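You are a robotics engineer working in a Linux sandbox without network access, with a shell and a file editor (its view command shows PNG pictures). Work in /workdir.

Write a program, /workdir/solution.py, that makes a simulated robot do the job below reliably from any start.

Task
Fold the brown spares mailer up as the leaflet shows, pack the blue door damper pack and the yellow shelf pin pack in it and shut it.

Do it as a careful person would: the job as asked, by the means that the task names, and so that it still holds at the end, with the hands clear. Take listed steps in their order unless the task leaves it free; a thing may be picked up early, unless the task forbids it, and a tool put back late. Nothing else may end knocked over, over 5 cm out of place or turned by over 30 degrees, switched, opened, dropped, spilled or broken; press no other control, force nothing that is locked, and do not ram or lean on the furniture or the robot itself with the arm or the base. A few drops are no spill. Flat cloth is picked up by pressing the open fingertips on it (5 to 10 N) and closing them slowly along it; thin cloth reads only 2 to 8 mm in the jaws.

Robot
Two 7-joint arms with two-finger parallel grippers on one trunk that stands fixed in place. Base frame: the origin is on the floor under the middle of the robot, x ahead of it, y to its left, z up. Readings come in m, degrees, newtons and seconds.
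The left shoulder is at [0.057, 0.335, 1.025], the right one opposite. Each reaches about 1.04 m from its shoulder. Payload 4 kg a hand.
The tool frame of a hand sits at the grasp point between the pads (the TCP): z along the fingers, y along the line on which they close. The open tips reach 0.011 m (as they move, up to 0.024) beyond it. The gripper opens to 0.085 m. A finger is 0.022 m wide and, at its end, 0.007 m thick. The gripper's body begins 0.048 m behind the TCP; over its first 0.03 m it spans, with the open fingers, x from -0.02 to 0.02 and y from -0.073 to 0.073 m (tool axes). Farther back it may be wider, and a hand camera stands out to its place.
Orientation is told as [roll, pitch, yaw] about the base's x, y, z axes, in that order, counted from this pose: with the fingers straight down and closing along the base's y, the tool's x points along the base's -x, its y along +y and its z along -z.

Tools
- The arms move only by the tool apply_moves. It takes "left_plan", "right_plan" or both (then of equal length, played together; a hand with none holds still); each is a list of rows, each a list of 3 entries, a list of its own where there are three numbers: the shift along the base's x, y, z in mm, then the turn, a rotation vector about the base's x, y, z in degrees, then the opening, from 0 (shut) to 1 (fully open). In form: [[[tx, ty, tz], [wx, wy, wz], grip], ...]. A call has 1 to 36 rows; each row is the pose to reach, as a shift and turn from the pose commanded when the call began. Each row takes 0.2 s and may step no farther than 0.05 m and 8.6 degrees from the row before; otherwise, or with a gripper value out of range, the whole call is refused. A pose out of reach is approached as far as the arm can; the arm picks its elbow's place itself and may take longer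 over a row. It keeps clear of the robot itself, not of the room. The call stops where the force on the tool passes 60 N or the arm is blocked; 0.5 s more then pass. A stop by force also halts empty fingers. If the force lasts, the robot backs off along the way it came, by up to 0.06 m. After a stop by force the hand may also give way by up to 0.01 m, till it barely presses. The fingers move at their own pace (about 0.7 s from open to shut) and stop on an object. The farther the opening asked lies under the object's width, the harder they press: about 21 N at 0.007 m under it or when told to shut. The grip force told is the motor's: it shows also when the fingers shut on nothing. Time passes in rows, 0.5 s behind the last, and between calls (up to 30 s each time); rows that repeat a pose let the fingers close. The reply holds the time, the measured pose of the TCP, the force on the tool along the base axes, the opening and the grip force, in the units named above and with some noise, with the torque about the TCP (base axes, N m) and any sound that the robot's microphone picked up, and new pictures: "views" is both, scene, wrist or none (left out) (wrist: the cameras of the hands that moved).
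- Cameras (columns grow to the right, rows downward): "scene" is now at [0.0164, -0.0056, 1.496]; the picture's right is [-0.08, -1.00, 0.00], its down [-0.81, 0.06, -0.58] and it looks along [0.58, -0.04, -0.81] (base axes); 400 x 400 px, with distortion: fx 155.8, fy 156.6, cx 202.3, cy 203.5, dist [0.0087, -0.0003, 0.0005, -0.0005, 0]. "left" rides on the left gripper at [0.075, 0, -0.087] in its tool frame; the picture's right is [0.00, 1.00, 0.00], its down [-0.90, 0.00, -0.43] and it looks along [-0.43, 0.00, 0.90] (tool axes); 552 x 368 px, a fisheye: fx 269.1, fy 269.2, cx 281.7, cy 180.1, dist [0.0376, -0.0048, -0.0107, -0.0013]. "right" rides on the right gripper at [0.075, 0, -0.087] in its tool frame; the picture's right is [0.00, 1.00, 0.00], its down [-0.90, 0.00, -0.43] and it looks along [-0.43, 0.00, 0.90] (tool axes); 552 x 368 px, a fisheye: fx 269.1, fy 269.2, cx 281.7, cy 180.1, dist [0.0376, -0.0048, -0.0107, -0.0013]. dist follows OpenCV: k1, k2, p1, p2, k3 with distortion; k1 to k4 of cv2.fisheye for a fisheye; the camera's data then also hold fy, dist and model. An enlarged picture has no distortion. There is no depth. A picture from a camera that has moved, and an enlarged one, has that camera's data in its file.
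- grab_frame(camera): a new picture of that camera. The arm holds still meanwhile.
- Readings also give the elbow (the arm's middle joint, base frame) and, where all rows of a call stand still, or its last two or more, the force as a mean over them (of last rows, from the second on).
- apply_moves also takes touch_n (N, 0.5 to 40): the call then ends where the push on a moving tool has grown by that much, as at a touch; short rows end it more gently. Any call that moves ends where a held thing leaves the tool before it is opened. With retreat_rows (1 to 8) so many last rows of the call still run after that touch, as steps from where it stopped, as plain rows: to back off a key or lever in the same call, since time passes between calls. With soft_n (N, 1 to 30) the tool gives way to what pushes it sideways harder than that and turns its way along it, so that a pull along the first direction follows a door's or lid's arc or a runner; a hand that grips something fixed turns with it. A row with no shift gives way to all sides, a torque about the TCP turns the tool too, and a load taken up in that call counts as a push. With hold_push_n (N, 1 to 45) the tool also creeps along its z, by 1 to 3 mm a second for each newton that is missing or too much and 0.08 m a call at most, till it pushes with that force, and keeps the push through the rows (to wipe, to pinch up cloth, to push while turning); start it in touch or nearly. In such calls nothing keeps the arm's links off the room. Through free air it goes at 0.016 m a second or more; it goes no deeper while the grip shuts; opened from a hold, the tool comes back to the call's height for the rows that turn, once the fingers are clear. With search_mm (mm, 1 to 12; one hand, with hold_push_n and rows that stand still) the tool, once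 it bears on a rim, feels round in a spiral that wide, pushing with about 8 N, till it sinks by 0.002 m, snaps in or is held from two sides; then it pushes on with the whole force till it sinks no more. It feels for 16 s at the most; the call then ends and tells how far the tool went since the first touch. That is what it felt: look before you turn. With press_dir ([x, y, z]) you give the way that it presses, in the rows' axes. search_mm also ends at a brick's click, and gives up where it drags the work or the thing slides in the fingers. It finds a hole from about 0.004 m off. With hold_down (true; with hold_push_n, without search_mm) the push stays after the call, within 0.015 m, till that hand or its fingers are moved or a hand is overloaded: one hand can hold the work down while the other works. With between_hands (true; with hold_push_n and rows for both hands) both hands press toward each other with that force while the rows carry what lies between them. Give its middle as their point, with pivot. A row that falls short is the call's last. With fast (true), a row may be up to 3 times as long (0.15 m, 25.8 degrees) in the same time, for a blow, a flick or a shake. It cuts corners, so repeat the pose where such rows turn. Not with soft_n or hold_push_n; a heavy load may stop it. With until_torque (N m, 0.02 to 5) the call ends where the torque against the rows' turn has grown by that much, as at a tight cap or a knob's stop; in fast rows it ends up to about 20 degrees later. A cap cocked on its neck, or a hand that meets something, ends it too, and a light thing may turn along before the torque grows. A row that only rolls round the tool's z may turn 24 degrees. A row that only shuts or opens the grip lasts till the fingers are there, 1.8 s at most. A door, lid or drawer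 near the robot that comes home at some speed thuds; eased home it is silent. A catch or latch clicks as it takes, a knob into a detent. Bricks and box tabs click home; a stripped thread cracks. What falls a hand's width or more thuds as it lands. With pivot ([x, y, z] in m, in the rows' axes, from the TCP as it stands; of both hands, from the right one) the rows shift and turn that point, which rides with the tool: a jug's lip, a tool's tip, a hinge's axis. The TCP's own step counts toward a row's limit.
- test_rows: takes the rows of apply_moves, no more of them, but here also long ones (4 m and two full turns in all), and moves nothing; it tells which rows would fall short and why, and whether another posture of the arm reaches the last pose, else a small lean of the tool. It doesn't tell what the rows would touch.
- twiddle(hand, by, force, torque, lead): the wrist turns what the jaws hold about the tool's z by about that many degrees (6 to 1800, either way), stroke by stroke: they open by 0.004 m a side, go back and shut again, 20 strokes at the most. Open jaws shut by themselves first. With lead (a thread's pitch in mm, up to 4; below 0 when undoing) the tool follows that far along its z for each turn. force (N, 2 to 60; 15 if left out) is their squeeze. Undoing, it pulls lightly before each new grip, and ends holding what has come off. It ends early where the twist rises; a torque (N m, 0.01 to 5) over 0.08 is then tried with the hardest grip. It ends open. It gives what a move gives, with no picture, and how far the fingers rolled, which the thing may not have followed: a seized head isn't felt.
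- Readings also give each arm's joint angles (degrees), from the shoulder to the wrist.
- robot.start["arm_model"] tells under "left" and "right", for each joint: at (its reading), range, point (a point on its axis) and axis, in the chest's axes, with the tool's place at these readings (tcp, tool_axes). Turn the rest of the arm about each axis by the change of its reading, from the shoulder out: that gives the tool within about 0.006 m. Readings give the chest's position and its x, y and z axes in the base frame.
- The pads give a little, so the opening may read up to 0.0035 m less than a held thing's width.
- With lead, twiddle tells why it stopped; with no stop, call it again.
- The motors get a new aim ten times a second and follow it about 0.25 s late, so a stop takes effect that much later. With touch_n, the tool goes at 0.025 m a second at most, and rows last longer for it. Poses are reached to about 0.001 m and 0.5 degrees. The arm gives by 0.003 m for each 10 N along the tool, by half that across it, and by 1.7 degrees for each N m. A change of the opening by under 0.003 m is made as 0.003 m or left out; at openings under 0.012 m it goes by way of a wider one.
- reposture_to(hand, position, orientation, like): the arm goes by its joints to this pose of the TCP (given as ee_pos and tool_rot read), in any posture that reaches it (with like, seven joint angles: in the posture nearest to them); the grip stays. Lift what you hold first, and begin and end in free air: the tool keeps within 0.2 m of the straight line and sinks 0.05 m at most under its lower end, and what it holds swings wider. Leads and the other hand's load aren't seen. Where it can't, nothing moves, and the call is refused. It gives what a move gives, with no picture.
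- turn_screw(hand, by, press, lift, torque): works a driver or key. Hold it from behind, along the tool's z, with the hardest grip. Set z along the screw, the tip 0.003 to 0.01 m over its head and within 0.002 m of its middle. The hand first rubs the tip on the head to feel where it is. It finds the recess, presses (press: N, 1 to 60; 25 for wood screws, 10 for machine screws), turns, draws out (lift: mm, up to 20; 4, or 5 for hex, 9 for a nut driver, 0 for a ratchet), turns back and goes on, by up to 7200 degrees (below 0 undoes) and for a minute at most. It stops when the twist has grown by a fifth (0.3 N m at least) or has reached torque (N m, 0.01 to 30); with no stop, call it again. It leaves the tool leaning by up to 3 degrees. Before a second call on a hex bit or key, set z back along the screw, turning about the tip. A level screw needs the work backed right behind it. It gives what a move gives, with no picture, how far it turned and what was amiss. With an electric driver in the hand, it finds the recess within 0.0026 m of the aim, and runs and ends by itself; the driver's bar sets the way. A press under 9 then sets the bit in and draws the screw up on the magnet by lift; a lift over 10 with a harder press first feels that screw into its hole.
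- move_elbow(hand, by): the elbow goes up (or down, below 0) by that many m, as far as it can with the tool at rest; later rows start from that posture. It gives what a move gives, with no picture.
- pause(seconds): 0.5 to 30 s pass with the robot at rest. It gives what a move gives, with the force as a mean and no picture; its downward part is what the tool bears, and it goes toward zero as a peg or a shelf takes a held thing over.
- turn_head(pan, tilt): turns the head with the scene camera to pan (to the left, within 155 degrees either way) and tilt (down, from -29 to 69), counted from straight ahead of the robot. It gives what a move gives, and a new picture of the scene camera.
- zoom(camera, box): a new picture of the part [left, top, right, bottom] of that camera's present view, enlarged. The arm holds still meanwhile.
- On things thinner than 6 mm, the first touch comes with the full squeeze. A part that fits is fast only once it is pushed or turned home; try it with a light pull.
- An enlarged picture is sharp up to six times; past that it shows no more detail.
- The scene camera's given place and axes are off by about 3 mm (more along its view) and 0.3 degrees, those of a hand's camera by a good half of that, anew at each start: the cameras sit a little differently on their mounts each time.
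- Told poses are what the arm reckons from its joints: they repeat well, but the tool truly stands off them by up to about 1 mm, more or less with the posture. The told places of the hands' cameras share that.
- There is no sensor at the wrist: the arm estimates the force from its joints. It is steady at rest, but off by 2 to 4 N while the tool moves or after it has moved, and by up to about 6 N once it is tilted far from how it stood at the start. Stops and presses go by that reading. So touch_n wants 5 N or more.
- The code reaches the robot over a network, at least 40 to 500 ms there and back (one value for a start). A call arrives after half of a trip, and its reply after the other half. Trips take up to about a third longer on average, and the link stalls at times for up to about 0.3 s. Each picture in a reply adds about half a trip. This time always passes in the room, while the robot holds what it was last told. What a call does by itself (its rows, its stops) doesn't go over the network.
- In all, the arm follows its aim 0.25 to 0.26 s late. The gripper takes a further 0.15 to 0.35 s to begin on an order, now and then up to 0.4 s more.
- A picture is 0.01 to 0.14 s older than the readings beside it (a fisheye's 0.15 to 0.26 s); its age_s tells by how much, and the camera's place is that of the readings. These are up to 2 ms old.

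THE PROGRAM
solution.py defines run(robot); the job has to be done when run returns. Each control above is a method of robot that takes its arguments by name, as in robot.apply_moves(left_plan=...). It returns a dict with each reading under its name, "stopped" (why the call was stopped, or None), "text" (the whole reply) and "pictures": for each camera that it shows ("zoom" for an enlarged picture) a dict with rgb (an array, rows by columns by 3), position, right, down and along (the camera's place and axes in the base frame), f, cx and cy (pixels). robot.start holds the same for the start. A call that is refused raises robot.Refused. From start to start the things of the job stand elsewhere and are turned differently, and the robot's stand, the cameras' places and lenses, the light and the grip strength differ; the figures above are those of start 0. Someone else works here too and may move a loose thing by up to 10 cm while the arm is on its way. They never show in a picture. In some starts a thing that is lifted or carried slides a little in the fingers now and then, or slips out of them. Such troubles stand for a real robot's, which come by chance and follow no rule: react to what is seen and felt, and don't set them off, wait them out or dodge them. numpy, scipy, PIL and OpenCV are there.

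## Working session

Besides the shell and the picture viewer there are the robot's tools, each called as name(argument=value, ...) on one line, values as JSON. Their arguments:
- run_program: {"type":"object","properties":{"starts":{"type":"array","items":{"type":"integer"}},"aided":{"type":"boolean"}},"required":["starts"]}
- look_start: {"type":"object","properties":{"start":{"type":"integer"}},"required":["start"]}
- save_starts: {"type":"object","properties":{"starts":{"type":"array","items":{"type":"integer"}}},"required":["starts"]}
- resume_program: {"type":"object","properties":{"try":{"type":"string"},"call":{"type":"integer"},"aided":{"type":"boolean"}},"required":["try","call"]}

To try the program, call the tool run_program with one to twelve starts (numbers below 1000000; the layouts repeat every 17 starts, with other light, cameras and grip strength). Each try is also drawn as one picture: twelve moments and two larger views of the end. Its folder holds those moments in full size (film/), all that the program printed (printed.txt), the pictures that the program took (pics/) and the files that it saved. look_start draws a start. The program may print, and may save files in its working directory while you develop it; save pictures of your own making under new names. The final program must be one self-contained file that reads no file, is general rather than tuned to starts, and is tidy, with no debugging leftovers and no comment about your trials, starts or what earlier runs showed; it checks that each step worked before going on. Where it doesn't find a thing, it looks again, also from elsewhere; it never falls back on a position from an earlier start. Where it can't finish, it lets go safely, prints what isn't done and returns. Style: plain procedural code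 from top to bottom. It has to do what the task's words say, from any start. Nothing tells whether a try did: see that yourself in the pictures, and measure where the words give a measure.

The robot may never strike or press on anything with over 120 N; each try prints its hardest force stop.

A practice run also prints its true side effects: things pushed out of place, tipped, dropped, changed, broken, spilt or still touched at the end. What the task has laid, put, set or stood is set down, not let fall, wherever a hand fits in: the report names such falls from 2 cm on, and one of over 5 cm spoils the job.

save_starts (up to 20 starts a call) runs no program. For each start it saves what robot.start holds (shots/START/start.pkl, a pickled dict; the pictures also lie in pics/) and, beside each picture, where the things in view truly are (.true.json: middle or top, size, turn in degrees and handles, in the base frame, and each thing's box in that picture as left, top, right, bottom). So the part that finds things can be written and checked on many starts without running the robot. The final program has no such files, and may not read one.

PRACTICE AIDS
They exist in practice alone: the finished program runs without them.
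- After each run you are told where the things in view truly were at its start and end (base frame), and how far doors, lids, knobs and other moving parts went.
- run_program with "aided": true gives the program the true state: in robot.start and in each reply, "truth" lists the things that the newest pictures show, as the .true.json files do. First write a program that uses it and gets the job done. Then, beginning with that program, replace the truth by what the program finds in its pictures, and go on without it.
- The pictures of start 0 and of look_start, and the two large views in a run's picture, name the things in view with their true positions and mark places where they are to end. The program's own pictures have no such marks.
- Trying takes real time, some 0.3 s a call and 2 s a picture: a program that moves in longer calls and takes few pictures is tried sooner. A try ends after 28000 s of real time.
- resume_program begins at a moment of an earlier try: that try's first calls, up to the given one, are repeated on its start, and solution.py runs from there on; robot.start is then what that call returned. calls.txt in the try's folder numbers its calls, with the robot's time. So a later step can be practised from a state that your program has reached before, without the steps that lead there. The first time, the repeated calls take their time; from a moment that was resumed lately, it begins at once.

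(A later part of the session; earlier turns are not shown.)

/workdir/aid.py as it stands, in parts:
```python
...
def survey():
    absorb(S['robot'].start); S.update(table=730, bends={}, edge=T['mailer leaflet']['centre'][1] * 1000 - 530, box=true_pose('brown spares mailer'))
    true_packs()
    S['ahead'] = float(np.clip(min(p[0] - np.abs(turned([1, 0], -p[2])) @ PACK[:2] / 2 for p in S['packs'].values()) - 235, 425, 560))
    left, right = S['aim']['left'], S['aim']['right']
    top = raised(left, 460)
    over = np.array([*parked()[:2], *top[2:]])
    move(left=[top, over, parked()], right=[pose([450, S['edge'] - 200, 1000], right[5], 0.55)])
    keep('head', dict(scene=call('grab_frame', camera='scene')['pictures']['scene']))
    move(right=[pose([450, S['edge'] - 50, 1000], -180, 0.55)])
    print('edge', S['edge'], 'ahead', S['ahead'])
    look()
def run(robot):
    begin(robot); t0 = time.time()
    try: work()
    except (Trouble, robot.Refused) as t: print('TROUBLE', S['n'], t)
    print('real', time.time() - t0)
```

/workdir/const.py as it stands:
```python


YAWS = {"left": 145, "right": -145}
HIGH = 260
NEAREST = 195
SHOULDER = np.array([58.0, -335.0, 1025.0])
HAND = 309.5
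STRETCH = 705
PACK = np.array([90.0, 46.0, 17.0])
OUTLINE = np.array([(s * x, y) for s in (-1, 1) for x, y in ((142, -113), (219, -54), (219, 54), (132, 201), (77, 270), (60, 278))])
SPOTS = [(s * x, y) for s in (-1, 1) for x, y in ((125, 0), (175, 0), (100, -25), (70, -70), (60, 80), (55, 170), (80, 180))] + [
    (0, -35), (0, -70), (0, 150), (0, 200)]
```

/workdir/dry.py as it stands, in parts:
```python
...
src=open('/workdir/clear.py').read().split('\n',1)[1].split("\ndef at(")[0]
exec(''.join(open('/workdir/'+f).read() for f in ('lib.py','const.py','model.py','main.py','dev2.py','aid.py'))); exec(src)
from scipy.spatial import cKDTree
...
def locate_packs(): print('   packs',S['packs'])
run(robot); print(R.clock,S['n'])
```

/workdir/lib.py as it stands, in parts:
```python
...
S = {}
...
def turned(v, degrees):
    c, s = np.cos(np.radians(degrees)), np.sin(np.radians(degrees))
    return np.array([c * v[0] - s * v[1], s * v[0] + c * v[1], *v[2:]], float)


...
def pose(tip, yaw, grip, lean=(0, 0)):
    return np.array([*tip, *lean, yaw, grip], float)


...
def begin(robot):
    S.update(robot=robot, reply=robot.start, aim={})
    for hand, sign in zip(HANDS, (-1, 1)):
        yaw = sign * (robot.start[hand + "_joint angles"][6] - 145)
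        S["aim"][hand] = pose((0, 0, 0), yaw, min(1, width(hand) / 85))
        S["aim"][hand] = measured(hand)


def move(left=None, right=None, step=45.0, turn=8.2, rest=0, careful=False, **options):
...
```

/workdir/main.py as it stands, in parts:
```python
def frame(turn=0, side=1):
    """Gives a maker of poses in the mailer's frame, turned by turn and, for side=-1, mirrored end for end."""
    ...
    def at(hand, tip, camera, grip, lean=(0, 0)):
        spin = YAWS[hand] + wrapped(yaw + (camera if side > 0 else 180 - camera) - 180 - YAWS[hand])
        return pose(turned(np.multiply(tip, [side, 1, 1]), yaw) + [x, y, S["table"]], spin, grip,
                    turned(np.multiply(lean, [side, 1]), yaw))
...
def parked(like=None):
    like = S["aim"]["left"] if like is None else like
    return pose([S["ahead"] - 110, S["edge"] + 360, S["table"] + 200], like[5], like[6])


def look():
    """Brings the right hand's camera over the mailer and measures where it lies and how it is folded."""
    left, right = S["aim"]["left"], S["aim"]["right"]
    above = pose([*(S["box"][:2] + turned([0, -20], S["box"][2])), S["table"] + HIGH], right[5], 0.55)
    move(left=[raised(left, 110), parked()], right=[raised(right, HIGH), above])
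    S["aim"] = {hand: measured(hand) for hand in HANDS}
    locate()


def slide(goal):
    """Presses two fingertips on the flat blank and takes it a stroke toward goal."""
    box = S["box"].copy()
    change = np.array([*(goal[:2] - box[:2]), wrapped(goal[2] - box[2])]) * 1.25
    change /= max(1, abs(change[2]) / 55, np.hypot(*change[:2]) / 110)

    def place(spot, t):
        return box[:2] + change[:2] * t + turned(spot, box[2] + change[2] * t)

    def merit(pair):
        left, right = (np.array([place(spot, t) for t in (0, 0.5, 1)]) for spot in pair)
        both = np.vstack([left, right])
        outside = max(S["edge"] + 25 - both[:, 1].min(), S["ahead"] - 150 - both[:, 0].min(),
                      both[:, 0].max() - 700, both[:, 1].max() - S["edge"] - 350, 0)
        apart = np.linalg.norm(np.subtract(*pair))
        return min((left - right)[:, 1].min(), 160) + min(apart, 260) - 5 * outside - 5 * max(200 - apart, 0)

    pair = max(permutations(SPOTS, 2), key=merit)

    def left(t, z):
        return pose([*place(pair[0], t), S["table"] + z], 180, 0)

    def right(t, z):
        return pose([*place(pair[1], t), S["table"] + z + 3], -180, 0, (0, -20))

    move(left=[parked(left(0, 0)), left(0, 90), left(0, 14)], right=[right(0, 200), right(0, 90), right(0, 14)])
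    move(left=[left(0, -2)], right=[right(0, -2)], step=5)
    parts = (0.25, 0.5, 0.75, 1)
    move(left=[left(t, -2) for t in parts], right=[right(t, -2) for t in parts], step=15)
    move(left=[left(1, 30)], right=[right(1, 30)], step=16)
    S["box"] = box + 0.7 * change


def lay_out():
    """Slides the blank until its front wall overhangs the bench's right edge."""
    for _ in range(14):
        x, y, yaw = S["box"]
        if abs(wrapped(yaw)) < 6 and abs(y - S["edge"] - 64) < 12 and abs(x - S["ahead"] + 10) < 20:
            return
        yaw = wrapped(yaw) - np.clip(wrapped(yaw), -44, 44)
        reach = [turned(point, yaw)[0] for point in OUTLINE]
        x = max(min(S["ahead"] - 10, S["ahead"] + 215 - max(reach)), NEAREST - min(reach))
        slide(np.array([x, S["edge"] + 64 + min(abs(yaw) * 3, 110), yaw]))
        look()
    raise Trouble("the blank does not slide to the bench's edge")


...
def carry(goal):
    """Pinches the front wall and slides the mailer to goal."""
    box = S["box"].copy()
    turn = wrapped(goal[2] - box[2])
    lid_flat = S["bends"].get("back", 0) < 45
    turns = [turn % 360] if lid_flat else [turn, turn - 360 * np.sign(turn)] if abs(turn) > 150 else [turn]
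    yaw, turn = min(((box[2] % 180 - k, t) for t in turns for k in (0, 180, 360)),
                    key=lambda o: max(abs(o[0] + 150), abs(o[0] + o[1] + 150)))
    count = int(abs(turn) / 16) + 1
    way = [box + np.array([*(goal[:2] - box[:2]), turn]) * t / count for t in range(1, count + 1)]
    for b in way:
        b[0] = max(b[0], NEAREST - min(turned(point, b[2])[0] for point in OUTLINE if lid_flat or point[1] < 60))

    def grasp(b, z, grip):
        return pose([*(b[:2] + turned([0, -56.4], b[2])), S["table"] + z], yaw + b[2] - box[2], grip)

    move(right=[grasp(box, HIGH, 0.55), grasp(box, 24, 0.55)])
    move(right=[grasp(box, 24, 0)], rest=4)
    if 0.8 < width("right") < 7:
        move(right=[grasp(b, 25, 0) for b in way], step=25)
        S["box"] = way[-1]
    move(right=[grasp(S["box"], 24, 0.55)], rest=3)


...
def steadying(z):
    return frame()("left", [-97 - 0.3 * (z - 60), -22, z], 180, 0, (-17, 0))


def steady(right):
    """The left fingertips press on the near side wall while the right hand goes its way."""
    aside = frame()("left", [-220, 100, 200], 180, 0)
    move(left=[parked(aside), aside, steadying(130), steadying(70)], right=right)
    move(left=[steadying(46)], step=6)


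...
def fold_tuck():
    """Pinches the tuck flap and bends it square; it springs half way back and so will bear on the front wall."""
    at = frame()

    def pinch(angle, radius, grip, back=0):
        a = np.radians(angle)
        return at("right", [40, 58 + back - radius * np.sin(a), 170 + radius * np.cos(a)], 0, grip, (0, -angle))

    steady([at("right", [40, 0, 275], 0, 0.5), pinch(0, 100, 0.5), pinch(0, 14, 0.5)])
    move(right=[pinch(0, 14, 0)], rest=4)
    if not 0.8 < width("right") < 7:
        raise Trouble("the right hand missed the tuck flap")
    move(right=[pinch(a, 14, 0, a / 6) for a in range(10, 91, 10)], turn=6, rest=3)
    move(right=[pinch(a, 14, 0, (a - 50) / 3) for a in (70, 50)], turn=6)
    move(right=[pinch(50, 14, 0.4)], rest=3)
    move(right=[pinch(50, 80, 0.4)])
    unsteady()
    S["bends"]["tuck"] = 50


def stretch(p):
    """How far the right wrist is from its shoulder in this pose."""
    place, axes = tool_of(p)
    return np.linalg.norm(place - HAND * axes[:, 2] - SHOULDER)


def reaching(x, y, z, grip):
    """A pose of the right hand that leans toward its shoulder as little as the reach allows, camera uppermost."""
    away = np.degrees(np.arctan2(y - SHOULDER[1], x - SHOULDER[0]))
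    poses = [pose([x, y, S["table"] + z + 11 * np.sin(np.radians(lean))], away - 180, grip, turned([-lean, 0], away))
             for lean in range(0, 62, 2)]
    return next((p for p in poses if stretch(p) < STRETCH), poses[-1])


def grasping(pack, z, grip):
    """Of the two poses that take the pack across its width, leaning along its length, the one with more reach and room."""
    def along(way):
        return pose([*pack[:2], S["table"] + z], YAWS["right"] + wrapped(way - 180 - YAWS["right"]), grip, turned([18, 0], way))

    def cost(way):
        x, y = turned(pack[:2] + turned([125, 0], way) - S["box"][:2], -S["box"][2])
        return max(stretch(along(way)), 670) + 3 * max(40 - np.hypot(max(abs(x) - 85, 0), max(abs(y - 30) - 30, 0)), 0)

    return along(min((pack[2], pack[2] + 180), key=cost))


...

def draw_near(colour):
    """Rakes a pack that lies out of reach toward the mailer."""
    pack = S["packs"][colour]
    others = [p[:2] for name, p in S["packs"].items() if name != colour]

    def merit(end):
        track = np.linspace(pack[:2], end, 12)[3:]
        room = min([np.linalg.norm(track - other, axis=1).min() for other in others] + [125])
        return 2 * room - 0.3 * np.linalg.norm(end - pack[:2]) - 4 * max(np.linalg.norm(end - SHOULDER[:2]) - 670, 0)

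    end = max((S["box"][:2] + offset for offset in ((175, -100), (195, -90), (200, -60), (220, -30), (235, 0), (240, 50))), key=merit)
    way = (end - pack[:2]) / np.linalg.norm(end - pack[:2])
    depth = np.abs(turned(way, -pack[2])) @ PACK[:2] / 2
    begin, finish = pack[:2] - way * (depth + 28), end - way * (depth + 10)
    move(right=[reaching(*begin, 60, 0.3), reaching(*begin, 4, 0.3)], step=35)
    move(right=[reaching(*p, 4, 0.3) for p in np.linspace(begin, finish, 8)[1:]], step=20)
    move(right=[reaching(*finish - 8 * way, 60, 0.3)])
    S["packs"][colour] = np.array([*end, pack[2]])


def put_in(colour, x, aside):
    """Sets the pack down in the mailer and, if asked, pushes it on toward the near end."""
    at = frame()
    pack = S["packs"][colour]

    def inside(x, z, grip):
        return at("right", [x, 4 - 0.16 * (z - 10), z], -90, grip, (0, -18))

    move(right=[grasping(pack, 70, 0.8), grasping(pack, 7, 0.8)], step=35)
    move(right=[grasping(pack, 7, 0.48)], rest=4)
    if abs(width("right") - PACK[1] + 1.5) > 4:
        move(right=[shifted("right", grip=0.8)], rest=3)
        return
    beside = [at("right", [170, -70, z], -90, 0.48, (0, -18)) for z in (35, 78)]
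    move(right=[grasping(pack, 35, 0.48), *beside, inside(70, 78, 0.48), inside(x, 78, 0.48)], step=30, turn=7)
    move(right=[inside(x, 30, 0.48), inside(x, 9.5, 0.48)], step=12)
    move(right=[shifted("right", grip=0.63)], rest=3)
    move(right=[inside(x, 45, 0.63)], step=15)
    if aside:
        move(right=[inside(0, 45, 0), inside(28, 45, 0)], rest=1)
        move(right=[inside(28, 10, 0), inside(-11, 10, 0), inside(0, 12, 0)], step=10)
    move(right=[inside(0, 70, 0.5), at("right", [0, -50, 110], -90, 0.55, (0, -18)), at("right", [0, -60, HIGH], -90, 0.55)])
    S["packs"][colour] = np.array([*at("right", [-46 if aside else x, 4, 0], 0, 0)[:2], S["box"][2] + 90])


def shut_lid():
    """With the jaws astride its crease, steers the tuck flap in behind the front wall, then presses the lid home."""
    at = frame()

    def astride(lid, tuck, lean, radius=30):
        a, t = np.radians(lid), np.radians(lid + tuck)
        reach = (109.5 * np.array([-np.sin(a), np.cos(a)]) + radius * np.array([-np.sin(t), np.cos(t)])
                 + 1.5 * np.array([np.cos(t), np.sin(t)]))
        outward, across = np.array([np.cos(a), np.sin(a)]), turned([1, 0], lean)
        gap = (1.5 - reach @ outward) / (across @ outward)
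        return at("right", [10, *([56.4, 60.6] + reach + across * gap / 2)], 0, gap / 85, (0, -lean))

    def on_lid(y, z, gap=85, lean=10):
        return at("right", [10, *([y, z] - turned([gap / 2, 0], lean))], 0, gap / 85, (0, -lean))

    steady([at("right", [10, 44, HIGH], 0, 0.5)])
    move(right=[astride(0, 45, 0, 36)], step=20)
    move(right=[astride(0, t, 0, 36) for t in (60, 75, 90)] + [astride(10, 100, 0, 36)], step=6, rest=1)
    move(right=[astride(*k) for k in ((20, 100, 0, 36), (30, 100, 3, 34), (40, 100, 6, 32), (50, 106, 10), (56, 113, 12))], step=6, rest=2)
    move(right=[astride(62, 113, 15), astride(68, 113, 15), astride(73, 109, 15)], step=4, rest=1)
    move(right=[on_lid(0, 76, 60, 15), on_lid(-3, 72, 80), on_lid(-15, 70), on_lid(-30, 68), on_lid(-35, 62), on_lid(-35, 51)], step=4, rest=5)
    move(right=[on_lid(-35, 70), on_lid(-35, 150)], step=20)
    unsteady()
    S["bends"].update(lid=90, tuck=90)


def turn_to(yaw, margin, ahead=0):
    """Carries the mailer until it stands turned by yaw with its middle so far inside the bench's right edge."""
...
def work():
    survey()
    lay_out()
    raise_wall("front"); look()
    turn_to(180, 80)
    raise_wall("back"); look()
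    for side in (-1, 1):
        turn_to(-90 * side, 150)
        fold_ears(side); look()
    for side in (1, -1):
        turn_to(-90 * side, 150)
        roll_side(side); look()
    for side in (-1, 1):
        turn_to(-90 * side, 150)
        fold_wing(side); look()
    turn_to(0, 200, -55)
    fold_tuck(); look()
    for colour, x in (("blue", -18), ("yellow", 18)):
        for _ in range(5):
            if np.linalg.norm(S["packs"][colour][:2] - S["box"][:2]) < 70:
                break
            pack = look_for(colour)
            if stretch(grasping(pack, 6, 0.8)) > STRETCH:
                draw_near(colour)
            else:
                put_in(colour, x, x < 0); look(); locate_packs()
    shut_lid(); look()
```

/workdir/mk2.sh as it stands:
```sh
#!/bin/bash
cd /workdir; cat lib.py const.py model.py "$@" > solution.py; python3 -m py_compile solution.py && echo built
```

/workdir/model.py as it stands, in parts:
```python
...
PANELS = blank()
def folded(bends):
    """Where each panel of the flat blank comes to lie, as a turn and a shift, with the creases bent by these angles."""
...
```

```bash
cd /workdir; python3 - <<'EOF'
s=open('main.py').read()
def rep(a,b,n=1):
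    global s
    assert s.count(a)>=1,a
    s=s.replace(a,b)
a=s.index('def reaching'); b=s.index('def grasping')
s=s[:a]+'''def rake(place, z):
    """The right hand as a two-pronged rake: the farther out, the more it leans toward its shoulder, camera uppermost."""
    way = place - SHOULDER[:2]
    away, lean = np.degrees(np.arctan2(way[1], way[0])), np.clip(0.36 * (np.linalg.norm(way) - 675), 0, 54)
    return pose([*place, S["table"] + z + 11 * np.sin(np.radians(lean))], away - 180, 0.3, turned([-lean, 0], away))


'''+s[b:]
a=s.index('def draw_near'); b=s.index('def put_in')
s=s[:a]+'''def draw_near(colour):
    """Rakes a pack that lies out of reach to a free place beside the mailer."""
    pack = S["packs"][colour]
    others = [p[:2] for name, p in S["packs"].items() if name != colour]

    def merit(end):
        track = np.linspace(pack[:2], end, 12)[3:]
        room = min([np.linalg.norm(track - other, axis=1).min() for other in others] + [115])
        return room - 0.3 * end[0]

    end = max((S["box"][:2] + offset for offset in ((165, -130), (190, -115), (215, -80), (235, -40))), key=merit)
    inward = (SHOULDER[:2] - pack[:2]) / np.linalg.norm(SHOULDER[:2] - pack[:2])
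    way = (end - pack[:2]) / max(np.linalg.norm(end - pack[:2]), 1)
    depth = np.abs(turned(inward, -pack[2])) @ PACK[:2] / 2
    behind, finish = pack[:2] - inward * (depth + 27), end - way * 45
    move(right=[rake(pack[:2] + 40 * inward, 90), rake(pack[:2], 28), rake(behind, 28), rake(behind, 4)], step=30)
    move(right=[rake(p, 4) for p in np.linspace(behind + 40 * inward, finish, 7)], step=20)
    move(right=[rake(finish - 8 * way, 60)])
    S["packs"][colour] = np.array([*end, pack[2]])


'''+s[b:]
rep('return max(stretch(along(way)), 670) + 3 *','return 5 * max(stretch(along(way)), STRETCH - 10) +')
rep('turn_to(0, 200, -55)','turn_to(0, 220, -60)')
rep('at("right", [170, -70, z]','at("right", [165, -90, z]')
rep('*beside, inside(70, 78, 0.48), inside(x, 78, 0.48)]','*beside, at("right", [60, -35, 78], -90, 0.48, (0, -18)), inside(x, 78, 0.48)]')
rep('frame()("left", [-220, 100, 200], 180, 0)','frame()("left", [-190, 90, 200], 180, 0)')
open('main.py','w').write(s)
s=open('dry.py').read()
s=s.replace("run(robot); print","realbegin=begin\ndef begin(r):\n    global measured\n    realbegin(r); measured=lambda h: S['aim'][h]\nrun(robot); print")
open('dry.py','w').write(s)
EOF
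python3 dry.py 16 deep | sed -n '/fold_tuck/,$p' | grep -v "fold_tuck\|shut_lid"; for s in 0 1 2 3 4 5 6 7 8 9 10 11 12 13 14 15; do echo == $s; python3 dry.py $s | grep -v "look \|packs\|real\|edge"; done
```

```text
   look 175 448 [ 457.2   23.  -360. ] 0 -180
   packs {'blue': array([810., -31., -29.]), 'yellow': array([802.,  67., -17.])}
   packs {'blue': array([ 622.2, -107. ,  -29. ]), 'yellow': array([802.,  67., -17.])}
183 put_in r/plug/tuck=3
184 put_in r/tip+/floor=3 r/tip-/floor=3
188 put_in r/tip+/floor=4 r/tip-/floor=4
   look 190 483 [ 457.2   23.  -360. ] 0 -270
   packs {'blue': array([ 411.2,   27. , -270. ]), 'yellow': array([802.,  67., -17.])}
   packs {'blue': array([ 411.2,   27. , -270. ]), 'yellow': array([802.,  67., -17.])}
   packs {'blue': array([ 411.2,   27. , -270. ]), 'yellow': array([ 622.2, -107. ,  -17. ])}
198 put_in r/plug/tuck=3
199 put_in r/tip+/floor=3 r/tip-/floor=3
   look 203 515 [ 457.2   23.  -360. ] 0 -270
   packs {'blue': array([ 411.2,   27. , -270. ]), 'yellow': array([ 475.2,   27. , -270. ])}
   look 213 545 [ 457.2   23.  -360. ] 0 -180
real 8.041061878204346
544.8 213
== 0
176 fold_tuck/steady hands=5
202 draw_near right/leaflet=15
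216 shut_lid/steady hands=4
585.9999999999997 225
== 1
176 fold_tuck/steady hands=5
212 shut_lid/steady hands=4
569.9999999999998 221
== 2
6 lay_out/slide right/reach=743
181 fold_tuck/steady hands=5
216 shut_lid/steady hands=4
583.7999999999998 225
== 3
162 fold_wing left/reach=735
168 fold_wing left/reach=735
176 fold_tuck/steady hands=5
214 shut_lid/steady hands=4
588.3999999999997 223
== 4
TROUBLE 185 the mailer does not follow the hand
457.39999999999986 185
== 5
181 fold_tuck/steady hands=5
220 shut_lid/steady hands=4
585.7999999999998 229
== 6
176 fold_tuck/steady hands=5
187 draw_near right/reach=735
188 draw_near right/reach=715
202 draw_near right/leaflet=15
215 shut_lid/steady hands=4
582.1999999999997 224
== 7
171 fold_tuck/steady hands=5
172 fold_tuck/steady right/reach=723
182 draw_near right/reach=731
210 shut_lid/steady hands=4
566.7999999999998 219
== 8
6 lay_out/slide right/reach=732
176 fold_tuck/steady hands=5
202 draw_near right/reach=756
203 draw_near right/reach=736
215 shut_lid/steady hands=4
575.9999999999998 224
== 9
6 lay_out/slide right/reach=722
171 fold_tuck/steady hands=5
172 fold_tuck/steady right/reach=725
199 draw_near right/reach=734
200 draw_near right/reach=714
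213 shut_lid/steady hands=4
583.4 222
== 10
166 fold_tuck/steady hands=5
192 draw_near right/reach=725
204 shut_lid/steady hands=4
547.7999999999998 213
== 11
TROUBLE 180 the mailer does not follow the hand
448.7999999999999 180
== 12
171 fold_tuck/steady hands=5
172 fold_tuck/steady right/reach=718
208 shut_lid/steady hands=4
567.9999999999998 217
== 13
162 fold_wing left/reach=728
168 fold_wing left/reach=728
176 fold_tuck/steady hands=5
202 draw_near right/reach=719
215 shut_lid/steady hands=4
577.9999999999997 224
== 14
157 fold_wing left/reach=728
163 fold_wing left/reach=728
171 fold_tuck/steady hands=5
197 draw_near right/reach=766
198 draw_near right/reach=746
210 shut_lid/steady hands=4
568.9999999999998 219
== 15
176 fold_tuck/steady hands=5
217 shut_lid/steady hands=4
590.1999999999997 226
```

```bash
cd /workdir; python3 - <<'EOF'
s=open('main.py').read()
def rep(a,b,n=1):
    global s
    assert s.count(a)>=1,a
    s=s.replace(a,b)
rep('''    way = (end - pack[:2]) / max(np.linalg.norm(end - pack[:2]), 1)
    depth = np.abs(turned(inward, -pack[2])) @ PACK[:2] / 2
    behind, finish = pack[:2] - inward * (depth + 27), end - way * 45
    move(right=[rake(pack[:2] + 40 * inward, 90), rake(pack[:2], 28), rake(behind, 28), rake(behind, 4)], step=30)
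    move(right=[rake(p, 4) for p in np.linspace(behind + 40 * inward, finish, 7)], step=20)
''','''    for turn in range(0, 91, 15):
        way = turned(inward, turn)
        behind = pack[:2] - way * (np.abs(turned(way, -pack[2])) @ PACK[:2] / 2 + 27 + 10 * np.sin(np.radians(2 * turn)) + turn / 15)
        if stretch(rake(behind, 4)) < 726:
            break
    first = behind + 40 * way
    if turn > 30:
        end = pack[:2] + 90 * way
    way = (end - pack[:2]) / max(np.linalg.norm(end - pack[:2]), 1)
    finish = end - way * 45
    move(right=[rake(pack[:2] + 40 * inward, 90), rake(pack[:2], 28), rake(behind, 28), rake(behind, 4)], step=30)
    move(right=[rake(p, 4) for p in np.linspace(first, finish, 7)], step=20)
''')
rep('''def slide(goal):''','''def footprint():
    """The corners of all panels, seen from above in the mailer's frame."""
    return np.vstack([corners[:, :2] for corners in shape(S["bends"]).values()])


def slide(goal):''')
rep('for point in OUTLINE]','for point in footprint()]')
rep('for point in OUTLINE if lid_flat or point[1] < 60))','for point in footprint()))')
rep('''                      both[:, 0].max() - 700, both[:, 1].max() - S["edge"] - 350, 0)''','''                      np.linalg.norm(right - SHOULDER[:2], axis=1).max() - 730,
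                      np.linalg.norm(left - SHOULDER[:2] * [1, -1], axis=1).max() - 690, both[:, 1].max() - S["edge"] - 350, 0)''')
rep('right(0, 200), right(0, 90)','right(0, 160), right(0, 90)')
rep('''        turn_to(-90 * side, 150)
        fold_wing''','''        turn_to(-90 * side, 150, -20 - 20 * side)
        fold_wing''')
rep('''    for side in (1, -1):
        turn_to(-90 * side, 150)
        roll''','''    for side in (1, -1):
        turn_to(-90 * side, 150)
        roll''')
rep('''    move(left=[parked(aside), aside, steadying(130), steadying(70)], right=right)
    move(left=[steadying(46)], step=6)''','''    move(left=[parked(aside), aside, steadying(130), steadying(70)], right=[right])
    move(left=[steadying(46)], step=6)''')
rep('''    steady([at("right", [40, 0, 275], 0, 0.5), pinch(0, 100, 0.5), pinch(0, 14, 0.5)])
    move(right=[pinch(0, 14, 0)], rest=4)''','''    steady(at("right", [70, 0, HIGH], 0, 0.5))
    move(right=[pinch(0, 80, 0.5), pinch(0, 14, 0.5)])
    move(right=[pinch(0, 14, 0)], rest=4)''')
rep('''    steady([at("right", [10, 44, HIGH], 0, 0.5)])
    move(right=[astride(0, 45, 0, 36)], step=20)''','''    steady(at("right", [70, 0, HIGH], 0, 0.5))
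    move(right=[at("right", [10, 44, 235], 0, 0.5), astride(0, 45, 0, 36)], step=20)''')
open('main.py','w').write(s)
s=open('model.py').read()
s+='''

def shape(bends):
    """The corners of each panel's middle plane in the mailer's frame."""
    return {name: np.array([(x, y, 1.5) for x, y in PANELS[name][3]]) @ turn.T + shift for name, (turn, shift) in folded(bends).items()}
'''
open('model.py','w').write(s)
s=open('const.py').read()
s='\n'.join(l for l in s.split('\n') if not l.startswith('OUTLINE'))
open('const.py','w').write(s)
s=open('aid.py').read().replace('425, 560','425, 545'); open('aid.py','w').write(s)
EOF
for s in 0 1 2 3 4 5 6 7 8 9 10 11 12 13 14 15; do echo == $s $(python3 dry.py $s | grep -v "look \|packs\|real\|edge"); done; python3 dry.py 16 deep | grep -v "look \|packs" | sed -n '/fold_tuck/,$p' | cut -c1-150
```

```text
== 0 176 fold_tuck/steady hands=12 203 draw_near right/leaflet=15 588.1999999999997 226
== 1 176 fold_tuck/steady hands=12 572.5999999999998 222
== 2 6 lay_out/slide right/reach=742 181 fold_tuck/steady hands=12 586.1999999999998 226
== 3 176 fold_tuck/steady hands=12 590.7999999999998 224
== 4 171 fold_tuck/steady hands=12 561.7999999999998 217
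== 5 181 fold_tuck/steady hands=12 587.7999999999997 230
== 6 176 fold_tuck/steady hands=12 188 draw_near right/reach=724 189 draw_near right/reach=713 207 draw_near right/leaflet=15 594.3999999999997 229
== 7 171 fold_tuck/steady hands=12 174 fold_tuck right/reach=715 183 draw_near right/reach=722 578.7999999999998 224
== 8 6 lay_out/slide right/reach=731 176 fold_tuck/steady hands=12 597.2 233
== 9 6 lay_out/slide right/reach=721 171 fold_tuck/steady hands=12 174 fold_tuck right/reach=717 200 draw_near right/reach=726 594.5999999999999 227
== 10 166 fold_tuck/steady hands=12 193 draw_near right/reach=725 549.8 214
== 11 166 fold_tuck/steady hands=12 194 draw_near right/leaflet=18 564.1999999999998 216
== 12 171 fold_tuck/steady hands=12 570.1999999999997 218
== 13 176 fold_tuck/steady hands=12 203 draw_near right/reach=719 581.1999999999997 225
== 14 171 fold_tuck/steady hands=12 198 draw_near right/reach=722 right/leaflet=9 202 draw_near right/reach=724 580.7999999999997 224
== 15 176 fold_tuck/steady hands=12 592.5999999999997 227
166 fold_tuck/steady hands=12
168 fold_tuck/steady l/tip+/front ear-1=0 l/tip+/outer-1=0 l/tip+/top-1=0 l/tip+/inner-1=0 l/tip-/front ear-1=0 l/tip-/outer-1=0 l/tip-/top-1=0 l/tip-
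170 fold_tuck r/tip+/tuck=0 r/link/tuck=3 r/tip-/tuck=0
171 fold_tuck r/tip+/tuck=0 r/link/tuck=0 r/tip-/tuck=0 r/tip+/lid=0 r/tip-/lid=0
172 fold_tuck r/tip+/lid=2 r/tip+/tuck=2 r/tip-/lid=4 r/tip-/tuck=3
173 fold_tuck r/tip-/tuck=0
184 put_in r/plug/tuck=3
185 put_in r/tip+/floor=3 r/tip-/floor=3
189 put_in r/tip+/floor=4 r/tip-/floor=4
199 put_in r/plug/tuck=3
200 put_in r/tip+/floor=3 r/tip-/floor=3
206 shut_lid/steady l/tip+/front ear-1=0 l/tip+/outer-1=0 l/tip+/top-1=0 l/tip+/inner-1=0 l/tip-/front ear-1=0 l/tip-/outer-1=0 l/tip-/top-1=0 l/tip-/
207 shut_lid r/tip+/tuck=0
208 shut_lid r/tip+/tuck=0 r/tip-/tuck=0 r/link/tuck=3 r/tip-/lid=3
209 shut_lid r/tip-/tuck=3 r/link/tuck=0
210 shut_lid r/link/tuck=3 r/tip+/front=0
211 shut_lid r/tip+/front=0
real 10.97133994102478
546.8000000000001 214
```

```bash
cd /workdir; python3 - <<'EOF'
s=open('main.py').read()
a='''    above = pose([*(S["box"][:2] + turned([0, -20], S["box"][2])), S["table"] + HIGH], right[5], 0.55)
'''
b='''    way = S["box"][:2] + turned([0, -20], S["box"][2]) - SHOULDER[:2]
    above = pose([*(SHOULDER[:2] + way * min(1, 645 / np.linalg.norm(way))), S["table"] + HIGH], right[5], 0.55)
'''
assert a in s; open('main.py','w').write(s.replace(a,b))
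EOF
python3 dry.py 2 | grep -v "look \|packs"; ./mk2.sh main.py dev2.py aid.py
```

```text
edge -244.0 ahead 497.1666565026753
181 fold_tuck/steady hands=12
real 4.025325059890747
585.9999999999998 226
built
```

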